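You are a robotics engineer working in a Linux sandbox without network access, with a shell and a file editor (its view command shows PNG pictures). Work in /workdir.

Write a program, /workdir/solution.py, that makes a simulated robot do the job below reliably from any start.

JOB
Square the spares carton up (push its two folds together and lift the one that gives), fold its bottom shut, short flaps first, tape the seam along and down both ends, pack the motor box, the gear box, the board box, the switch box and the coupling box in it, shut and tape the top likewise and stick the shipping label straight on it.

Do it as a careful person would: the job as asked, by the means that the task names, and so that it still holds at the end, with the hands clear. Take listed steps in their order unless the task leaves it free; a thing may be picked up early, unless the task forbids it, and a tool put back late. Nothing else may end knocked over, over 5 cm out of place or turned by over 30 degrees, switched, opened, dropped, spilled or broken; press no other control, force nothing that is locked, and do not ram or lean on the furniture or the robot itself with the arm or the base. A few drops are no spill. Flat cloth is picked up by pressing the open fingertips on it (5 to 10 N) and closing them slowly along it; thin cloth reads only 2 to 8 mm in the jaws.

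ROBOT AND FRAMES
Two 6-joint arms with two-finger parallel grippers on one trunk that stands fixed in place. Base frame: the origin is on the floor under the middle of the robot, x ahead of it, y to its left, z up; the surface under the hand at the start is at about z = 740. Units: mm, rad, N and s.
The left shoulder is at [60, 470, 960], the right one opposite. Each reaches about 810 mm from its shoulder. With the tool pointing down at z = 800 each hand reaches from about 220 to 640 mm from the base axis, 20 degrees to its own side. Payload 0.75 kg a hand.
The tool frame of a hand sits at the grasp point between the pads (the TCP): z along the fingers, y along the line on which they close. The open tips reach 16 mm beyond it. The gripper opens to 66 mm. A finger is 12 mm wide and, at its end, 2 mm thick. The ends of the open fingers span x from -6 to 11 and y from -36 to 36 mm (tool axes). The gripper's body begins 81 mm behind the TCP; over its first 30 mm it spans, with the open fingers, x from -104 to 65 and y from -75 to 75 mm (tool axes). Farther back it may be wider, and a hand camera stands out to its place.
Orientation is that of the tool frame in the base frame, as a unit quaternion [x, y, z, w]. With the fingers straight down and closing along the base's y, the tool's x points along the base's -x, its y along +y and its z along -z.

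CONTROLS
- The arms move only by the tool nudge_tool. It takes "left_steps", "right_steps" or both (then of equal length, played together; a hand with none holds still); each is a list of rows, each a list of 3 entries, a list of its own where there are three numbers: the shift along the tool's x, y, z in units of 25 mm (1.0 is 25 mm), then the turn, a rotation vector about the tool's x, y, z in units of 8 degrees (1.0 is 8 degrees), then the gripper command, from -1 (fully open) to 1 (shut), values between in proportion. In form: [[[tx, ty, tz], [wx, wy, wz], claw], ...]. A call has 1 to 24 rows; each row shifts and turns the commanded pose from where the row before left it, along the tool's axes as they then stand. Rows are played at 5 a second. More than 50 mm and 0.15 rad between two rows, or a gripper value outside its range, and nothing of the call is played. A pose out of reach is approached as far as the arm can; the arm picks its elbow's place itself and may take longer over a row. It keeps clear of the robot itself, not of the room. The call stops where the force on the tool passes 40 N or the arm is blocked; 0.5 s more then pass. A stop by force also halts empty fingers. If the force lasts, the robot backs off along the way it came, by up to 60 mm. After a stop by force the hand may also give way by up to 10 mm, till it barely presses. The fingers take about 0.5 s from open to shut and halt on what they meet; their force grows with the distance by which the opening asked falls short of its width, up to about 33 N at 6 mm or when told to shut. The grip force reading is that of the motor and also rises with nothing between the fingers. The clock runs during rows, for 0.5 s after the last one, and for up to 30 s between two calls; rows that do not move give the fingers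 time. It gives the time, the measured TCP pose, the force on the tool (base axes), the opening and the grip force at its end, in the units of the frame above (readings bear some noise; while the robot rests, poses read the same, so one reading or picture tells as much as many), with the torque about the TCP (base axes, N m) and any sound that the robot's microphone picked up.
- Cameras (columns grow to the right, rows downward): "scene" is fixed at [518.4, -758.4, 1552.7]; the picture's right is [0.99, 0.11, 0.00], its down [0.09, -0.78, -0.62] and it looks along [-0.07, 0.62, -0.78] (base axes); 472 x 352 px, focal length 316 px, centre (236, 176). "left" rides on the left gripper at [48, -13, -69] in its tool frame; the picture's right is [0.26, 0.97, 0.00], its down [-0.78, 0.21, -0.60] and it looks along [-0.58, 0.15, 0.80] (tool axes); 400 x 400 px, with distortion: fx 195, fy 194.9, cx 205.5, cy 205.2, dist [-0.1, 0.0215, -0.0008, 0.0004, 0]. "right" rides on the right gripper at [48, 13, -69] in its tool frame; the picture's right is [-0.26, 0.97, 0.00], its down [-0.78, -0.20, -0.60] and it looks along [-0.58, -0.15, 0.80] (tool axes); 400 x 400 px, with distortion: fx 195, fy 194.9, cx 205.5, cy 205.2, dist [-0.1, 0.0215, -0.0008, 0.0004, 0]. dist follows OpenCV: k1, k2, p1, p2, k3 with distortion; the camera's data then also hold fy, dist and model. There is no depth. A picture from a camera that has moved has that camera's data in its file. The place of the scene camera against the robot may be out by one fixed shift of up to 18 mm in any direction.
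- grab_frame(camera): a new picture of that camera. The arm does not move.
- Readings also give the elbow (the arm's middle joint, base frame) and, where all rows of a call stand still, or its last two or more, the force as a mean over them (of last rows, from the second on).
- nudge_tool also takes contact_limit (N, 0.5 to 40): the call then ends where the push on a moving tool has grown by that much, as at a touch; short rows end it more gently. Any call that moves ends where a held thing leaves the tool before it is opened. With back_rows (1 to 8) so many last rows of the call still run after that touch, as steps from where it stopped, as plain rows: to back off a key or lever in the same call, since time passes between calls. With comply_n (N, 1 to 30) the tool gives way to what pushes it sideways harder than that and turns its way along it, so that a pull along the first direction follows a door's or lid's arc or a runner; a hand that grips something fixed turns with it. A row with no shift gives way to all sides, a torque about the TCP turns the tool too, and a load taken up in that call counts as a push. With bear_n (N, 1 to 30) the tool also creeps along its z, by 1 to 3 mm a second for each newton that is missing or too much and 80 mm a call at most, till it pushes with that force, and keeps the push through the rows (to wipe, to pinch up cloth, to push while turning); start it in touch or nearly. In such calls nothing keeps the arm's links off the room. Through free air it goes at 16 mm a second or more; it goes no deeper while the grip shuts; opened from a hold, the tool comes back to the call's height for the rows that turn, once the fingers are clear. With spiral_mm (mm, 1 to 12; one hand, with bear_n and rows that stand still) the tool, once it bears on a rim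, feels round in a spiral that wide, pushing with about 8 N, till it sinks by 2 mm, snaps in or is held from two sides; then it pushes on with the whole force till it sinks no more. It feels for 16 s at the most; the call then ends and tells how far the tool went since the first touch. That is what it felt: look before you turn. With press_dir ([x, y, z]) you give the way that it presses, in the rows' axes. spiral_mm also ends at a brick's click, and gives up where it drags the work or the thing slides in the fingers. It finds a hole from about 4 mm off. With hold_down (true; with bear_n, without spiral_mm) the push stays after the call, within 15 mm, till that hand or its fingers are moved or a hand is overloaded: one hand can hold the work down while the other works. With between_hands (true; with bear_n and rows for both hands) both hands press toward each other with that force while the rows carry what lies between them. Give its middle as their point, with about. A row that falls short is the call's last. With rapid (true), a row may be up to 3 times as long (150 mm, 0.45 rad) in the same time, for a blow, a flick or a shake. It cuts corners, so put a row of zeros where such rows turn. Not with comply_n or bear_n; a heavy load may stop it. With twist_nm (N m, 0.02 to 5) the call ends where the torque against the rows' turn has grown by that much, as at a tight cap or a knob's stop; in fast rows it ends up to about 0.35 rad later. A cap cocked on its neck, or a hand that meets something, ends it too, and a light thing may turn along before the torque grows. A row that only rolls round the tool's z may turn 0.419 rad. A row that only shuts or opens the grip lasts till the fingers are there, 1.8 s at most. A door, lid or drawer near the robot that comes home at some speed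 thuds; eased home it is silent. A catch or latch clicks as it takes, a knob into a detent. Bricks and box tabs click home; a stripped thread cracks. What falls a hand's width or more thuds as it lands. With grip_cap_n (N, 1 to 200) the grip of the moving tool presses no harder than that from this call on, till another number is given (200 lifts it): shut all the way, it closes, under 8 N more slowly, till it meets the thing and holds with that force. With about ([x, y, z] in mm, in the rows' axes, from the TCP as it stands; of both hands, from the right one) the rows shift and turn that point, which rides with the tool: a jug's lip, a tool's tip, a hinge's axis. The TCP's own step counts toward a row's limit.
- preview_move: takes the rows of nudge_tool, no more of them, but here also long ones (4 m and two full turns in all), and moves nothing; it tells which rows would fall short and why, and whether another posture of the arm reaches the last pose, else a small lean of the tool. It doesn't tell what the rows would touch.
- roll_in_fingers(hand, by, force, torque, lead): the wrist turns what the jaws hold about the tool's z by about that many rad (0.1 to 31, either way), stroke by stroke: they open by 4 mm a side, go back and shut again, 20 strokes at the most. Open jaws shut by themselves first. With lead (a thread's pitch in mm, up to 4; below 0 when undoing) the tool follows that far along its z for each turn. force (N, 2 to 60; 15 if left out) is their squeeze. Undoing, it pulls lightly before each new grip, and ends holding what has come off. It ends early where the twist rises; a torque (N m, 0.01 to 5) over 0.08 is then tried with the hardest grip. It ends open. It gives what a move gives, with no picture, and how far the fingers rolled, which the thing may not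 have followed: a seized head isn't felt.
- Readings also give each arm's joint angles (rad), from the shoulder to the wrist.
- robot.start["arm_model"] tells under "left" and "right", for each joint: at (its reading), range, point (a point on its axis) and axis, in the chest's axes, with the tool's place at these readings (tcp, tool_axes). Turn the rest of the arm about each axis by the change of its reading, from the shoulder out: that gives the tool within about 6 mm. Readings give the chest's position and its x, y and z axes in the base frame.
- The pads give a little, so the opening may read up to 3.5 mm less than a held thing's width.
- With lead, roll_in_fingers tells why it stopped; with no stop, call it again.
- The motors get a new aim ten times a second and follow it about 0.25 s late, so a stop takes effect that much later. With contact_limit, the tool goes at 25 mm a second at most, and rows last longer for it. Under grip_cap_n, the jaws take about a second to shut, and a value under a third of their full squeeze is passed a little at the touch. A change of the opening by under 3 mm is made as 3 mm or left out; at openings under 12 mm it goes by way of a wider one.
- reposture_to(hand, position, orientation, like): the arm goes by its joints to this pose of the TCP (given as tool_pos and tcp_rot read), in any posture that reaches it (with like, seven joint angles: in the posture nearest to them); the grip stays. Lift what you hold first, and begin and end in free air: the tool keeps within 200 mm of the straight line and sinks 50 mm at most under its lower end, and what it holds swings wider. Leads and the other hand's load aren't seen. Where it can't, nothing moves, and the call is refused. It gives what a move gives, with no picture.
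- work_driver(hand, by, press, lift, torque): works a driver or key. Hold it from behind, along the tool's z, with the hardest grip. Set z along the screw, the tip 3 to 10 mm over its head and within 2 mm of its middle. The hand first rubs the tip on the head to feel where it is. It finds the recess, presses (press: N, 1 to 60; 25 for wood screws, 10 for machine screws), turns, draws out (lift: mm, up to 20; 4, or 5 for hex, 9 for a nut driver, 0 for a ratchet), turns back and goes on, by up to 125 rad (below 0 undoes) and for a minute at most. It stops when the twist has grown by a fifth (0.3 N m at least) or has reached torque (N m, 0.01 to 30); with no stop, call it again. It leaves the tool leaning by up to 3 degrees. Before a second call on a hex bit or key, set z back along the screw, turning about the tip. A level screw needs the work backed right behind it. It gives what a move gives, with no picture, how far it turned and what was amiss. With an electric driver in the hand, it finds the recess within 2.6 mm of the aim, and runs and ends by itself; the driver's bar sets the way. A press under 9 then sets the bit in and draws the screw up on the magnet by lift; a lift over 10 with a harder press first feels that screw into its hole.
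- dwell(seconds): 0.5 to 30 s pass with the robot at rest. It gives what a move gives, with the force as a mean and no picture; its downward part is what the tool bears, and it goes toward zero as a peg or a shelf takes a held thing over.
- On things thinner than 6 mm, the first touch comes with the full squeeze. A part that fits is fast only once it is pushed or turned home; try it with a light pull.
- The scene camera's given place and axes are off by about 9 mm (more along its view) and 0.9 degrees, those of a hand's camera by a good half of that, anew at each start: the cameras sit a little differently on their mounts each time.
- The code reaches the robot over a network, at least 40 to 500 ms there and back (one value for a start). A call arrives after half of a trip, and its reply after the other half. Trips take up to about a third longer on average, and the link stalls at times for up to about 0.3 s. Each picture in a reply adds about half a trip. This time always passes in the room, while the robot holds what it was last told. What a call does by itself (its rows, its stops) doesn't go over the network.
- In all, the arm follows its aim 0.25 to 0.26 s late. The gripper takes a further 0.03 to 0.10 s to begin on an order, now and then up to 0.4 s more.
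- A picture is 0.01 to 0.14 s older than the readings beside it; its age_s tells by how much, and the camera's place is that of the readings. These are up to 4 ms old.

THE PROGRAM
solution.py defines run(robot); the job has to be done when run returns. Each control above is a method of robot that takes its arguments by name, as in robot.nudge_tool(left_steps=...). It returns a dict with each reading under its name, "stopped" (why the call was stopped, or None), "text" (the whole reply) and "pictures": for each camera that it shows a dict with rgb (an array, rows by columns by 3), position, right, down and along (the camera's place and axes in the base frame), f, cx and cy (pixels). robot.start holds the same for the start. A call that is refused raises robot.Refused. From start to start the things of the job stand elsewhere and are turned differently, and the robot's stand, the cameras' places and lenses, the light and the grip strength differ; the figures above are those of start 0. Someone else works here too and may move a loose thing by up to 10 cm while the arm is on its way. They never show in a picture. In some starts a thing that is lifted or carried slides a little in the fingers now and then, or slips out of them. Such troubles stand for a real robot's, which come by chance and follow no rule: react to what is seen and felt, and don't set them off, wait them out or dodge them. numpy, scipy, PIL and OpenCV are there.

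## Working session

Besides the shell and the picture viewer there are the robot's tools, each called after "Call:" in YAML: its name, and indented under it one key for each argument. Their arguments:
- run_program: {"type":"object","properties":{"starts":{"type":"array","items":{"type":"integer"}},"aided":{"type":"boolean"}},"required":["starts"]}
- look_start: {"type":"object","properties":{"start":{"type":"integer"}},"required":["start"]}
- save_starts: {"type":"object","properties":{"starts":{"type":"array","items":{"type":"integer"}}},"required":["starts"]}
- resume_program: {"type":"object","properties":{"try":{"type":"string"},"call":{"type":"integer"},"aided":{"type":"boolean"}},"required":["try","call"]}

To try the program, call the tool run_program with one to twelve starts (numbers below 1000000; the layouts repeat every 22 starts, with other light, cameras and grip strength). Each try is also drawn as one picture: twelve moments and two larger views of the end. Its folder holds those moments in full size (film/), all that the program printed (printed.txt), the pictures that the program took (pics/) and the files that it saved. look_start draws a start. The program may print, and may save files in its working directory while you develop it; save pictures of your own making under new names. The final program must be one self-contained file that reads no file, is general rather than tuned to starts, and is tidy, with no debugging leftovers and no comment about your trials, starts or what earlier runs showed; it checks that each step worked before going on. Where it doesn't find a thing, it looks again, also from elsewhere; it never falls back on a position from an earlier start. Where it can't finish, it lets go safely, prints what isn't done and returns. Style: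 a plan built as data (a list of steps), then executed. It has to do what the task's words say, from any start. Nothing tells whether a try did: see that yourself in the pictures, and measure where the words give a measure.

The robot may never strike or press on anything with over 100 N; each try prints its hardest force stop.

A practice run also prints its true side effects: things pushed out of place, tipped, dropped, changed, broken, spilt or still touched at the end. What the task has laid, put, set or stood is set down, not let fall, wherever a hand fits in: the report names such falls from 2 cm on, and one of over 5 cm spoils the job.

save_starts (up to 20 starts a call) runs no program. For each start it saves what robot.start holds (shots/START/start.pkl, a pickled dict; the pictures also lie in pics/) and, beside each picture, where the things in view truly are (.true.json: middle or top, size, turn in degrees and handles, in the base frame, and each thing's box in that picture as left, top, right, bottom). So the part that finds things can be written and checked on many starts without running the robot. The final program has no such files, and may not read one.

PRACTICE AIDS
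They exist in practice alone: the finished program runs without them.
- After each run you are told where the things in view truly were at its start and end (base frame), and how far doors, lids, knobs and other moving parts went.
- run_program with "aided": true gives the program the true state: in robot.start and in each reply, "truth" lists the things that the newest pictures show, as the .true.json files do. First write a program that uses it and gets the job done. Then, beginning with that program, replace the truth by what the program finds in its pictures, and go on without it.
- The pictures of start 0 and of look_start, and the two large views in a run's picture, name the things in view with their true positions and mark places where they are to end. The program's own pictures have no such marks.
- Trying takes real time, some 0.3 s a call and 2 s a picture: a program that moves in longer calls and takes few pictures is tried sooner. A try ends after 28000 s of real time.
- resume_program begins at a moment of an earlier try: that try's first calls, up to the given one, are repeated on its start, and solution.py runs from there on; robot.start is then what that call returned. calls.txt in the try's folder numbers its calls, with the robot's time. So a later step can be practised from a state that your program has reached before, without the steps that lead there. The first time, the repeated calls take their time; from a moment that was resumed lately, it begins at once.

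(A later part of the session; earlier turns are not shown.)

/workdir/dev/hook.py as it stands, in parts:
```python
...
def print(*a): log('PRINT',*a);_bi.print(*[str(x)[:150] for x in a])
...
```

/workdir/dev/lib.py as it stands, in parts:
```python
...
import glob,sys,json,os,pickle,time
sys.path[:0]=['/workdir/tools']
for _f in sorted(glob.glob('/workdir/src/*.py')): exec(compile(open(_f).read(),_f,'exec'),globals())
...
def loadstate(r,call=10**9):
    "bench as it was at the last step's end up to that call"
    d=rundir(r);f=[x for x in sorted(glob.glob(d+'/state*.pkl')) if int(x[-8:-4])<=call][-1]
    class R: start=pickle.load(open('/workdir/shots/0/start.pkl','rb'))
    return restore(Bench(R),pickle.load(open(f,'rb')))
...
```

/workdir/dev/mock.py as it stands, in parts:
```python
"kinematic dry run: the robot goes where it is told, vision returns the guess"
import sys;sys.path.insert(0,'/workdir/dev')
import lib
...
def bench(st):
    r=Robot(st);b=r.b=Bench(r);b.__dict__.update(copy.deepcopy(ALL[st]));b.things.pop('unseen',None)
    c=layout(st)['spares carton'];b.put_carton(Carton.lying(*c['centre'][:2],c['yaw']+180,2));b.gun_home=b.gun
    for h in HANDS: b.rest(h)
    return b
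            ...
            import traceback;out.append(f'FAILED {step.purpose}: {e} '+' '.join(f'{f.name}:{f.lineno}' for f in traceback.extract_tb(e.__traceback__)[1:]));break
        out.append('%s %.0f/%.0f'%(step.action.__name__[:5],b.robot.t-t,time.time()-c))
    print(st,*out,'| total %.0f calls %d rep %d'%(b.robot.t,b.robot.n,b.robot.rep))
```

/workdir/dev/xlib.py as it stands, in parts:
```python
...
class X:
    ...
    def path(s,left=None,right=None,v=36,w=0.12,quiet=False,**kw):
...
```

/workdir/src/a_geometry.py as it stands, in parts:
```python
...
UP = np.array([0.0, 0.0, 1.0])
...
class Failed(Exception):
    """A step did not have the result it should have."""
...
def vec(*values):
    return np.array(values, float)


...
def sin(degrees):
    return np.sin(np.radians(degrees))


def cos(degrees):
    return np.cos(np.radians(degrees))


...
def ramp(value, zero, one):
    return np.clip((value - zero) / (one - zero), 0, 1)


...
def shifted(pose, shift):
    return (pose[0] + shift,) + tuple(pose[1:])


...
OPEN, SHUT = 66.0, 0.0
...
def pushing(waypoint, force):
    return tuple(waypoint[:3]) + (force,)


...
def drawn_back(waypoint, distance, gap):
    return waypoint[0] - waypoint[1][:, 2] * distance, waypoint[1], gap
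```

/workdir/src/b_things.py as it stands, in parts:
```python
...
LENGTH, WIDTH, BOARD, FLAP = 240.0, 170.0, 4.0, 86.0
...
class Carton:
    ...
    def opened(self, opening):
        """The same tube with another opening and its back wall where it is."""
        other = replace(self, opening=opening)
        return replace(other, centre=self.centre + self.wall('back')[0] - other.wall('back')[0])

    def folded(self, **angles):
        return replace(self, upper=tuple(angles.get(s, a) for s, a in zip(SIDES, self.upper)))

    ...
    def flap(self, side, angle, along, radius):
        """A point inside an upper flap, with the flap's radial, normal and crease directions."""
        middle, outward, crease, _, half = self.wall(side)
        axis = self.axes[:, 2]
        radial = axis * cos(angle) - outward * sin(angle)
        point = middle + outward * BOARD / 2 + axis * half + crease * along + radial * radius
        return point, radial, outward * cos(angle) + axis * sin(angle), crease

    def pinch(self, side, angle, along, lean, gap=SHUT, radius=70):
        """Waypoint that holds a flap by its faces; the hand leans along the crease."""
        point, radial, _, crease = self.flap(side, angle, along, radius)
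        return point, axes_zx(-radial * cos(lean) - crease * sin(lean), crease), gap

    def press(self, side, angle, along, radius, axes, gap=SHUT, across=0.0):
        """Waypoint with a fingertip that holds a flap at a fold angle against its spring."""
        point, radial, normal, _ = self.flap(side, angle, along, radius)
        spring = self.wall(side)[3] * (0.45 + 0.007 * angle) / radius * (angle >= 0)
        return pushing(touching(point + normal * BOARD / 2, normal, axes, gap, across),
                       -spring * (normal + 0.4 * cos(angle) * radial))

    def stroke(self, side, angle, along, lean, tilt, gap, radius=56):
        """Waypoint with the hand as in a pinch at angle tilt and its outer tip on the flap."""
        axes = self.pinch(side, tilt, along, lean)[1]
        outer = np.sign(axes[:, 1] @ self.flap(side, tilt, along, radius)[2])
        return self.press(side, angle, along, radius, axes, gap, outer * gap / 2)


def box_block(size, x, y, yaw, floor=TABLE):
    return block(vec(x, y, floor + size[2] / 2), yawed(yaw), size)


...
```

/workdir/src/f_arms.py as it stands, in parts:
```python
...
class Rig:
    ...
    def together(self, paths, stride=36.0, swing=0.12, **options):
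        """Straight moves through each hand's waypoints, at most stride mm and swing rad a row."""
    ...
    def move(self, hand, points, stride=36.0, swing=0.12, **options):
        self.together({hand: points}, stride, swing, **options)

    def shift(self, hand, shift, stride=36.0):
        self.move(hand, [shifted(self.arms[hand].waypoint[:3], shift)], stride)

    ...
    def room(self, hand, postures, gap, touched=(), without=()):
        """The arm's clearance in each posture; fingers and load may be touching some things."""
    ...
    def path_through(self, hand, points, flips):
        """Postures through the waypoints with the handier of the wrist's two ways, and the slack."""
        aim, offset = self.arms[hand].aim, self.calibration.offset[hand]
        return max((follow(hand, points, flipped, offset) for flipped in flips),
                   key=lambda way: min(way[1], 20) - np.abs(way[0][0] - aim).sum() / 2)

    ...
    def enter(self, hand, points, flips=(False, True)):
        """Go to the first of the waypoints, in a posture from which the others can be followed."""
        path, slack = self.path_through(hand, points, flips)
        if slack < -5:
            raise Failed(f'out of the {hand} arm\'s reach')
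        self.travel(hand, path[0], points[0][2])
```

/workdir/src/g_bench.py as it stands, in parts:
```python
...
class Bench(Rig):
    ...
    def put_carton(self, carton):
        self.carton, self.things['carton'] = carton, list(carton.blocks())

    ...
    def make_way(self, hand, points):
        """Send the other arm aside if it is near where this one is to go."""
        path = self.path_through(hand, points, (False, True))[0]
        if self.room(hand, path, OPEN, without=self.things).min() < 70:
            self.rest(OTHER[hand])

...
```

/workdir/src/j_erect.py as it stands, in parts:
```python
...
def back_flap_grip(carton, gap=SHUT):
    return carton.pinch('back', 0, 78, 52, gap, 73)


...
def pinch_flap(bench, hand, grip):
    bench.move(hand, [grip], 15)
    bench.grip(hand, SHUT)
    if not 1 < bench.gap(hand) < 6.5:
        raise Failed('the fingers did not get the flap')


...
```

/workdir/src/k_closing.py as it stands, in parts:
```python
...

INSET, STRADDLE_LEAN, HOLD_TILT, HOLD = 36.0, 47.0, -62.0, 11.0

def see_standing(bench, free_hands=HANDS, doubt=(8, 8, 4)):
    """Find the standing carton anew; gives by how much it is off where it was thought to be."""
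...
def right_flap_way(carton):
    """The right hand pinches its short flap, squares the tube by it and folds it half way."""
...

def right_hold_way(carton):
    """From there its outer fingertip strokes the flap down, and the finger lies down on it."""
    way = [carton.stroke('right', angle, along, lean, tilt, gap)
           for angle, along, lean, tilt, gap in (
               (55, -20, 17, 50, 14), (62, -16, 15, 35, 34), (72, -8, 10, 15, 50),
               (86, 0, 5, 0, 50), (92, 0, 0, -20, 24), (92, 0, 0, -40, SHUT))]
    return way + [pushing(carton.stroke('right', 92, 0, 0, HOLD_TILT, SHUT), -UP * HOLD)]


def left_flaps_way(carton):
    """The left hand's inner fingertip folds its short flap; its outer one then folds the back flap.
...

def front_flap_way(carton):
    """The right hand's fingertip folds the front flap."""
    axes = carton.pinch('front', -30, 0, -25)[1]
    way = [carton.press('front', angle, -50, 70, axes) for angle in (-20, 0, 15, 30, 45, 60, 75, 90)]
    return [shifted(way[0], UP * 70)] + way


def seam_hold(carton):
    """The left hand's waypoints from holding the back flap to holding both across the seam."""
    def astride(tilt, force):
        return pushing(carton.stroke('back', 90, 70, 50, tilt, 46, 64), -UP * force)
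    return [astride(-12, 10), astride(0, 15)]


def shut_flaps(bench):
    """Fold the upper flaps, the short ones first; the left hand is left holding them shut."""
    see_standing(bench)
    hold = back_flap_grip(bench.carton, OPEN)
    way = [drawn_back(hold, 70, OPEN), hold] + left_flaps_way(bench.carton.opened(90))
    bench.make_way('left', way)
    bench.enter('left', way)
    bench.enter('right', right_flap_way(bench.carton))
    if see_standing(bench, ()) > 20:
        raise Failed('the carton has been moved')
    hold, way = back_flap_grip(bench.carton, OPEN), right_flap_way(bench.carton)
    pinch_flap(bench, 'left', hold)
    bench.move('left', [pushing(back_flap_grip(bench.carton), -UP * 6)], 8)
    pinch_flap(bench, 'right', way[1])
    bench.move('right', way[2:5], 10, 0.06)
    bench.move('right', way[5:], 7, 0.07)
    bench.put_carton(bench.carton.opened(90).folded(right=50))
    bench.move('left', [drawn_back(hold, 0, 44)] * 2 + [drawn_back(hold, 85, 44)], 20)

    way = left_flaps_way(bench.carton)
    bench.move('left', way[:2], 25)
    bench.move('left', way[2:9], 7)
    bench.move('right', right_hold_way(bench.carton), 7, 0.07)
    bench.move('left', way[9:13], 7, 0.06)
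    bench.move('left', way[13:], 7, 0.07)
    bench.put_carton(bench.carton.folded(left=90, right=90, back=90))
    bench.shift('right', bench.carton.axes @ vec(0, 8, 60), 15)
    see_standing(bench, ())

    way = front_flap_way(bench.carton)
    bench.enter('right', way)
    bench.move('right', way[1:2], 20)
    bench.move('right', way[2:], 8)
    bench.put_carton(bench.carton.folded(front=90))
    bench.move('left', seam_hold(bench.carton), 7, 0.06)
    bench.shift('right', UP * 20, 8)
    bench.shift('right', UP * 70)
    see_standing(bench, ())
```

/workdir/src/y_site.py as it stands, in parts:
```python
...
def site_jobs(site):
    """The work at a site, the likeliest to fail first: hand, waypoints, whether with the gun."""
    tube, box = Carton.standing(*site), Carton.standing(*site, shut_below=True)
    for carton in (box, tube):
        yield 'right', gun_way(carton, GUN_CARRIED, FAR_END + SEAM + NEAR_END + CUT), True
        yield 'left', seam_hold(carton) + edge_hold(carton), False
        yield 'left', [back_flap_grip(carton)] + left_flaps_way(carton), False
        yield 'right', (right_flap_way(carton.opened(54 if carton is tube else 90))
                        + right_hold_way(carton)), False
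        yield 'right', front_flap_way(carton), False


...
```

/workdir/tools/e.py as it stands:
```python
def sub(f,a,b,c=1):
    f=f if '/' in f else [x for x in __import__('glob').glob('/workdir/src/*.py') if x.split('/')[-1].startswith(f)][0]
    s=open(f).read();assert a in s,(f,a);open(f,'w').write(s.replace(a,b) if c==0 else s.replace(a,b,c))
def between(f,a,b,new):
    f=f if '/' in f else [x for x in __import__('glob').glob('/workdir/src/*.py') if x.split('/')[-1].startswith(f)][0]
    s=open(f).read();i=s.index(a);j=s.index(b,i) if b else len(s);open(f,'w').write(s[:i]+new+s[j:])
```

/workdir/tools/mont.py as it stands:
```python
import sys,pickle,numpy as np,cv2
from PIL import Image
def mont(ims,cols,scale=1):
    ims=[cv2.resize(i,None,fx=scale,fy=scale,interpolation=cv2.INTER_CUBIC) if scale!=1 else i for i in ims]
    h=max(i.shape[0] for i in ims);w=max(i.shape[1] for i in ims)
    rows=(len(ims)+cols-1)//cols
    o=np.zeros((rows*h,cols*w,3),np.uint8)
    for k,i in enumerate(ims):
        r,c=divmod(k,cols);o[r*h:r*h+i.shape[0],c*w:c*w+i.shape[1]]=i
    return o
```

View /workdir/v/a.png

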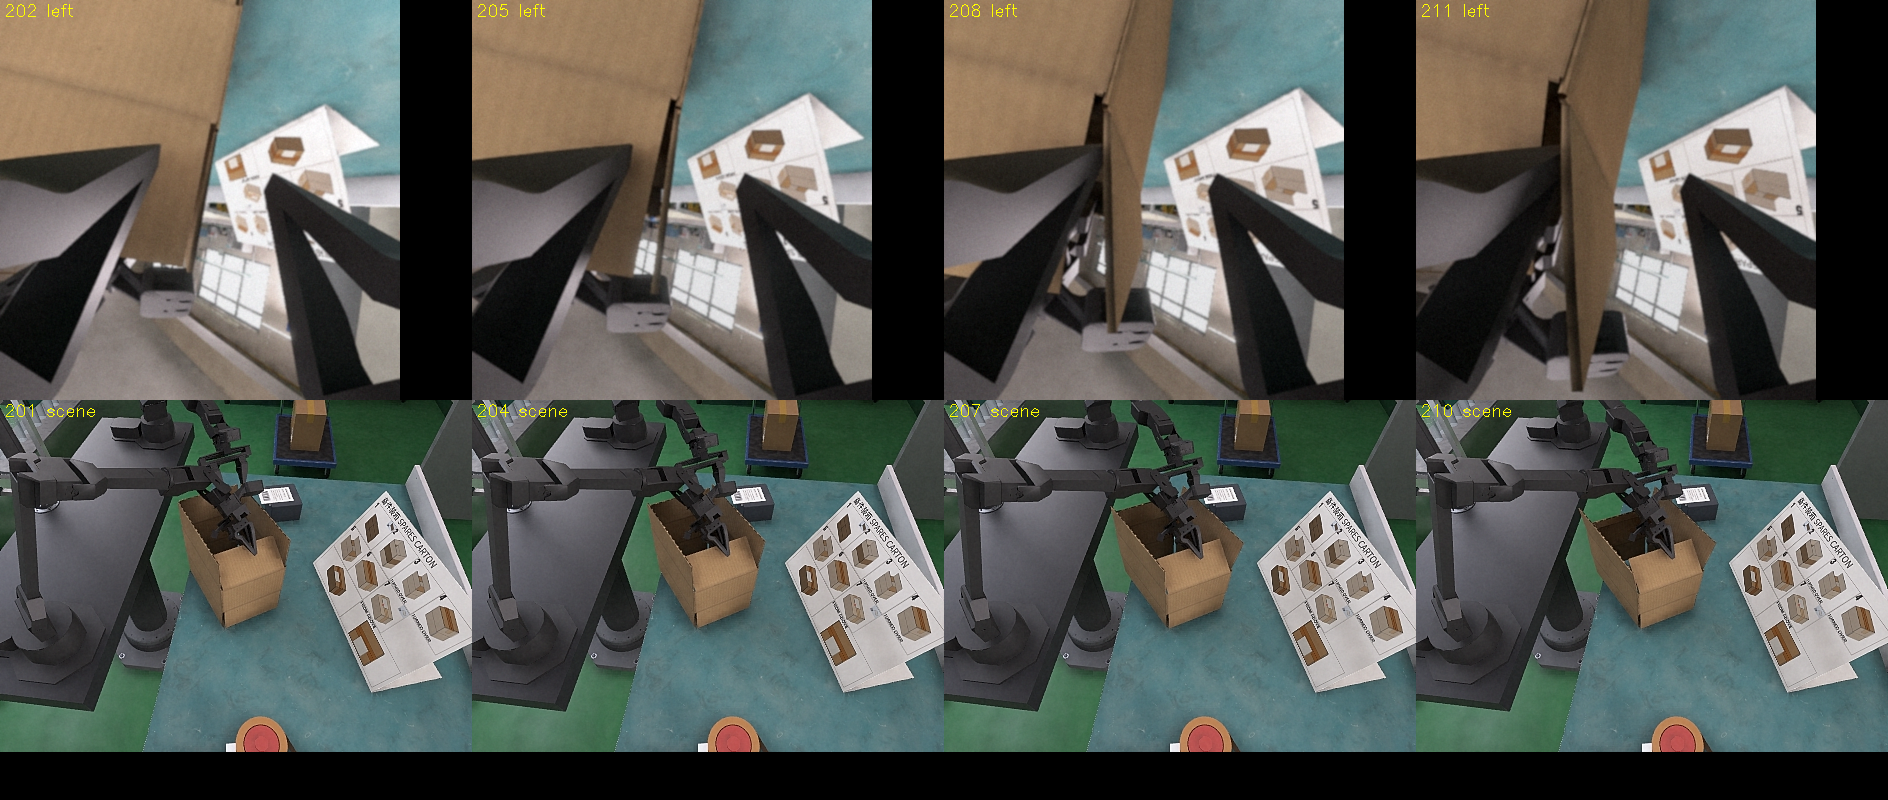

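```bash
cd /workdir && python - <<'EOF'
import sys;sys.path.insert(0,'/workdir/tools')
from e import *
sub('b',"(0.45 + 0.007 * angle)","(0.65 + 0.006 * angle)")
between('b',"    def stroke(self","def box_block",'''    def stroke(self, side, angle, along, lean, tilt, gap, radius=56, finger=1):
        """Waypoint with the hand as in a pinch at angle tilt and one fingertip on the flap.

        finger is 1 for the one that such a pinch has outside the flap, -1 for the other.
        """
        axes = self.pinch(side, tilt, along, lean)[1]
        outer = np.sign(axes[:, 1] @ self.flap(side, tilt, along, radius)[2])
        return self.press(side, angle, along, radius, axes, gap, finger * outer * gap / 2)


''')
sub('k',"INSET, STRADDLE_LEAN, HOLD_TILT, HOLD = 36.0, 47.0, -62.0, 11.0","INSET, STRADDLE_LEAN = 36.0, 50.0")
between('k',"def right_hold_way","def front_flap_way",'''def corner_hold(carton, along):
    """One fingertip keeps the right flap down while the other stands against the wall below it."""
    return carton.stroke('right', 97, along, 17, -38, 62, 48, -1)


def right_hold_way(carton):
    """After the half fold, the outer fingertip strokes the flap down and the inner one takes over."""
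    return [carton.stroke('right', angle, along, 17, tilt, gap, radius, finger)
            for angle, along, tilt, gap, radius, finger in (
                (55, -20, 50, 14, 58, 1), (62, -26, 35, 34, 60, 1), (72, -32, 15, 50, 60, 1),
                (86, -38, 0, 50, 58, 1), (97, -40, -14, 30, 48, 1), (97, -40, 10, 40, 62, -1),
                (97, -40, 10, 62, 48, -1), (97, -40, -15, 62, 48, -1))] + [corner_hold(carton, -40)]


def straddle(carton, short, roll=0.0, weight=0.0):
    """The left hand astride the back flap's end, its inner fingertip on the left flap."""
    axes = carton.pinch('back', roll, 0, STRADDLE_LEAN)[1]
    gap = (INSET + 2) * cos(roll) + 16 * sin(roll) + 6 + 6 * ramp(roll, 30, 0)
    inner = np.sign(axes[:, 1] @ carton.axes[:, 1])
    point = carton.press('left', short, INSET - WIDTH / 2 - 2, np.interp(short, (30, 90), (60, 46)),
                         axes, gap, inner * gap / 2)
    return pushing(point, point[3] - UP * weight + carton.axes[:, 1] * min(roll / 10, 2))


def left_flap_way(carton):
    way = [straddle(carton, short) for short in (-18, 0, 15, 30, 45, 60, 75, 90)]
    return [shifted(way[0], carton.axes @ vec(15, 0, 60))] + way + [straddle(carton, 105, 0, 4)]


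def back_flap_way(carton):
    """The outer finger folds the back flap, while the inner one keeps the left flap under it."""
    way = [straddle(carton, 105, roll, weight)
           for roll, weight in ((15, 4), (30, 4), (43, 3), (55, 1))]
    return way + [carton.stroke('back', angle, 70, 45, tilt, gap, radius)
                  for angle, tilt, gap, radius in (
                      (52, 50, 34, 54), (60, 35, 38, 58), (70, 15, 44, 60), (82, 0, 44, 60),
                      (90, -8, 30, 62))] + [back_flap_hold(carton)]


def back_flap_hold(carton):
    return pushing(carton.stroke('back', 90, 70, 45, -12, SHUT, 58), -UP * 10)


''')
between('k',"def shut_flaps",None,'''def shut_flaps(bench):
    """Fold the upper flaps, the short ones first; the left hand is left holding them shut."""
    see_standing(bench)
    hold, square = back_flap_grip(bench.carton, OPEN), bench.carton.opened(90)
    way = [drawn_back(hold, 70, OPEN), hold] + left_flap_way(square) + back_flap_way(square)
    bench.make_way('left', way)
    bench.enter('left', way)
    bench.enter('right', right_flap_way(bench.carton) + right_hold_way(square))
    if see_standing(bench, ()) > 20:
        raise Failed('the carton has been moved')
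    hold, way = back_flap_grip(bench.carton, OPEN), right_flap_way(bench.carton)
    pinch_flap(bench, 'left', hold)
    bench.move('left', [pushing(back_flap_grip(bench.carton), -UP * 6)], 8)
    pinch_flap(bench, 'right', way[1])
    bench.move('right', way[2:5], 10, 0.06)
    bench.move('right', way[5:], 7, 0.07)
    bench.put_carton(bench.carton.opened(90).folded(right=50))
    bench.move('left', [drawn_back(hold, 0, 44)] * 2 + [drawn_back(hold, 85, 44)], 20)

    carton, way = bench.carton, left_flap_way(bench.carton)
    bench.move('left', way[:2], 25)
    bench.move('right', right_hold_way(carton), 7, 0.07)
    stop, left = corner_hold(carton, -40), carton.axes[:, 0]
    bench.together({'left': way[2:], 'right': [pushing(stop, stop[3] - left * (point[3] @ left))
                                               for point in way[2:]]}, 6)
    bench.move('right', [corner_hold(carton, 35)], 10)
    bench.move('left', back_flap_way(carton), 7, 0.06)
    bench.put_carton(bench.carton.folded(left=90, right=90, back=90))
    bench.shift('right', bench.carton.axes @ vec(-25, 0, 30), 10)
    bench.shift('right', bench.carton.axes @ vec(-15, 0, 80), 25)
    see_standing(bench, ())

    way = front_flap_way(bench.carton)
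    bench.enter('right', way)
    bench.move('right', way[1:2], 20)
    bench.move('right', way[2:], 8)
    bench.put_carton(bench.carton.folded(front=90))
    bench.move('left', seam_hold(bench.carton), 7, 0.06)
    bench.shift('right', UP * 20, 8)
    bench.shift('right', UP * 70)
    see_standing(bench, ())
''')
sub('k',"carton.press('front', angle, -50, 70, axes)","carton.press('front', angle, -20, 70, axes)")
sub('y',"[back_flap_grip(carton)] + left_flaps_way(carton)","[back_flap_grip(carton)] + left_flap_way(carton) + back_flap_way(carton)")
EOF
cat > /tmp/t20.py <<'EOF'
import sys;sys.path.insert(0,'/workdir/dev')
from lib import *
b=loadstate('066_start0',169);c=b.carton;sq=c.opened(90)
def rooms(h,W,cs):
    out=[]
    for w,cc in zip(W,cs):
        b.put_carton(cc);q,sl=b.path_through(h,[w],(False,))
        out.append('%.0f/%.0f'%(b.room(h,q,w[2],['carton'],('arm',))[0],sl))
    print(h,*out)
W=right_hold_way(sq)+[corner_hold(sq,35)];rooms('right',W,[sq.folded(right=a) for a in (55,62,72,86,97,97,97,97,97,97)])
W=left_flap_way(sq);rooms('left',W,[sq.folded(right=97,left=a) for a in (0,0,0,15,30,45,60,75,90,105)])
W=back_flap_way(sq);rooms('left',W,[sq.folded(right=97,left=100,back=a) for a in (5,20,35,48,52,60,70,82,90,90)])
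W=front_flap_way(sq);rooms('right',W,[sq.folded(right=90,left=90,back=90,front=a) for a in (0,0,0,15,30,45,60,75,90)])
b.arms['left'].aim=b.path_through('left',[back_flap_hold(sq)],(False,))[0][0];b.arms['left'].gap=0
print(b.room('right',b.path_through('right',W,(False,))[0],0,without=b.things))
EOF
python /tmp/t20.py
```

```text
right 9/129 22/118 36/109 33/105 23/101 23/107 26/104 18/94 31/84 6/150
left 113/85 91/55 76/65 67/71 51/62 36/50 23/45 16/46 17/49 17/53
left 17/55 18/57 18/57 -1/57 4/31 4/25 6/25 20/28 35/30 45/29
right 107/160 55/160 43/160 46/160 49/160 53/160 56/159 54/151 45/143
[168.1 164.4 160.9 152.7 145.6 132.  118.9 106.9  96.2  88.3  86. ]
```

```bash
cd /workdir && ls src dev tools && wc -l src/*.py && cat dev/x4.py && cat src/k_closing.py
```

```text
dev:
b.py
cl.py
e1.py
e10.py
e11.py
e12.py
e13.py
e14.py
e15.py
e16.py
e17.py
e18.py
e19.py
e2.py
e20.py
e21.py
e22.py
e23.py
e24.py
e25.py
e26.py
e27.py
e28.py
e29.py
e3.py
e30.py
e31.py
e32.py
e33.py
e4.py
e40.py
e5.py
e6.py
e7.py
e8.py
e9.py
geo.py
gunlib.py
hook.py
lib.py
mk.py
mock.py
p
stand.py
starts.json
x1.py
x2.py
x3.py
x4.py
xlib.py

src:
a_geometry.py
b_things.py
c_vision.py
d_calibration.py
e_survey.py
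f_arms.py
g_bench.py
h_prepare.py
i_boxes.py
j_erect.py
k_closing.py
l_taping.py
m_flip.py
y_site.py
z_plan.py

tools:
cam.py
e.py
jerr.py
jerr2.py
jfit.py
k.py
kfit.py
kfit2.py
kfit3.py
m.py
mont.py
plot.py
pnp.py
pnp2.py
top.py
truth.py
v.py
  301 src/a_geometry.py
  149 src/b_things.py
  225 src/c_vision.py
  133 src/d_calibration.py
  160 src/e_survey.py
  262 src/f_arms.py
  121 src/g_bench.py
   89 src/h_prepare.py
  172 src/i_boxes.py
  205 src/j_erect.py
  126 src/k_closing.py
   42 src/l_taping.py
   28 src/m_flip.py
   43 src/y_site.py
   56 src/z_plan.py
 2112 total
SPLIT['shut_flaps']=2;CAM['left']='left'
PLAN[:]=PLAN[-1:]


# -------------------------------------------------- steps: folding the flaps

INSET, STRADDLE_LEAN = 36.0, 50.0


def see_standing(bench, free_hands=HANDS, doubt=(8, 8, 4)):
    """Find the standing carton anew; gives by how much it is off where it was thought to be."""
    before = bench.carton
    skews = not any(before.upper + before.lower)
    bench.see_carton(lambda v: replace(before, centre=vec(*v[:2], before.centre[2]),
                                       axes=yawed(v[2]), opening=v[3] if skews else 90.0),
                     (*before.centre[:2], before.yaw, before.opening), (*doubt, 12), free_hands)
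    return np.abs(corners(bench.carton.blocks()) - corners(before.blocks())).max()


def right_flap_way(carton):
    """The right hand pinches its short flap, squares the tube by it and folds it half way."""
    square = carton.opened(91)
    grip = carton.pinch('right', 0, -20, 17, OPEN)
    way = [drawn_back(grip, 60, OPEN), grip]
    way += [carton.opened(opening).pinch('right', 0, -20, 17)
            for opening in np.linspace(carton.opening, 91, 4)[1:]]
    return way + [pushing(square.pinch('right', angle, -20, 17), -UP * force)
                  for angle, force in ((0, 7), (10, 9), (22, 9), (35, 9), (50, 8))]


def corner_hold(carton, along):
    """One fingertip keeps the right flap down while the other stands against the wall below it."""
    return carton.stroke('right', 97, along, 17, -38, 62, 48, -1)


def right_hold_way(carton):
    """After the half fold, the outer fingertip strokes the flap down and the inner one takes over."""
    return [carton.stroke('right', angle, along, 17, tilt, gap, radius, finger)
            for angle, along, tilt, gap, radius, finger in (
                (55, -20, 50, 14, 58, 1), (62, -26, 35, 34, 60, 1), (72, -32, 15, 50, 60, 1),
                (86, -38, 0, 50, 58, 1), (97, -40, -14, 30, 48, 1), (97, -40, 10, 40, 62, -1),
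                (97, -40, 10, 62, 48, -1), (97, -40, -15, 62, 48, -1))] + [corner_hold(carton, -40)]


def straddle(carton, short, roll=0.0, weight=0.0):
    """The left hand astride the back flap's end, its inner fingertip on the left flap."""
    axes = carton.pinch('back', roll, 0, STRADDLE_LEAN)[1]
    gap = (INSET + 2) * cos(roll) + 16 * sin(roll) + 6 + 6 * ramp(roll, 30, 0)
    inner = np.sign(axes[:, 1] @ carton.axes[:, 1])
    point = carton.press('left', short, INSET - WIDTH / 2 - 2, np.interp(short, (30, 90), (60, 46)),
                         axes, gap, inner * gap / 2)
    return pushing(point, point[3] - UP * weight + carton.axes[:, 1] * min(roll / 10, 2))


def left_flap_way(carton):
    way = [straddle(carton, short) for short in (-18, 0, 15, 30, 45, 60, 75, 90)]
    return [shifted(way[0], carton.axes @ vec(15, 0, 60))] + way + [straddle(carton, 105, 0, 4)]


def back_flap_way(carton):
    """The outer finger folds the back flap, while the inner one keeps the left flap under it."""
    way = [straddle(carton, 105, roll, weight)
           for roll, weight in ((15, 4), (30, 4), (43, 3), (55, 1))]
    return way + [carton.stroke('back', angle, 70, 45, tilt, gap, radius)
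                  for angle, tilt, gap, radius in (
                      (52, 50, 34, 54), (60, 35, 38, 58), (70, 15, 44, 60), (82, 0, 44, 60),
                      (90, -8, 30, 62))] + [back_flap_hold(carton)]


def back_flap_hold(carton):
    return pushing(carton.stroke('back', 90, 70, 45, -12, SHUT, 58), -UP * 10)


def front_flap_way(carton):
    """The right hand's fingertip folds the front flap."""
    axes = carton.pinch('front', -30, 0, -25)[1]
    way = [carton.press('front', angle, -20, 70, axes) for angle in (-20, 0, 15, 30, 45, 60, 75, 90)]
    return [shifted(way[0], UP * 70)] + way


def seam_hold(carton):
    """The left hand's waypoints from holding the back flap to holding both across the seam."""
    def astride(tilt, force):
        return pushing(carton.stroke('back', 90, 70, 50, tilt, 46, 64), -UP * force)
    return [astride(-12, 10), astride(0, 15)]


def shut_flaps(bench):
    """Fold the upper flaps, the short ones first; the left hand is left holding them shut."""
    see_standing(bench)
    hold, square = back_flap_grip(bench.carton, OPEN), bench.carton.opened(90)
    way = [drawn_back(hold, 70, OPEN), hold] + left_flap_way(square) + back_flap_way(square)
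    bench.make_way('left', way)
    bench.enter('left', way)
    bench.enter('right', right_flap_way(bench.carton) + right_hold_way(square))
    if see_standing(bench, ()) > 20:
        raise Failed('the carton has been moved')
    hold, way = back_flap_grip(bench.carton, OPEN), right_flap_way(bench.carton)
    pinch_flap(bench, 'left', hold)
    bench.move('left', [pushing(back_flap_grip(bench.carton), -UP * 6)], 8)
    pinch_flap(bench, 'right', way[1])
    bench.move('right', way[2:5], 10, 0.06)
    bench.move('right', way[5:], 7, 0.07)
    bench.put_carton(bench.carton.opened(90).folded(right=50))
    bench.move('left', [drawn_back(hold, 0, 44)] * 2 + [drawn_back(hold, 85, 44)], 20)

    carton, way = bench.carton, left_flap_way(bench.carton)
    bench.move('left', way[:2], 25)
    bench.move('right', right_hold_way(carton), 7, 0.07)
    stop, left = corner_hold(carton, -40), carton.axes[:, 0]
    bench.together({'left': way[2:], 'right': [pushing(stop, stop[3] - left * (point[3] @ left))
                                               for point in way[2:]]}, 6)
    bench.move('right', [corner_hold(carton, 35)], 10)
    bench.move('left', back_flap_way(carton), 7, 0.06)
    bench.put_carton(bench.carton.folded(left=90, right=90, back=90))
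    bench.shift('right', bench.carton.axes @ vec(-25, 0, 30), 10)
    bench.shift('right', bench.carton.axes @ vec(-15, 0, 80), 25)
    see_standing(bench, ())

    way = front_flap_way(bench.carton)
    bench.enter('right', way)
    bench.move('right', way[1:2], 20)
    bench.move('right', way[2:], 8)
    bench.put_carton(bench.carton.folded(front=90))
    bench.move('left', seam_hold(bench.carton), 7, 0.06)
    bench.shift('right', UP * 20, 8)
    bench.shift('right', UP * 70)
    see_standing(bench, ())
```

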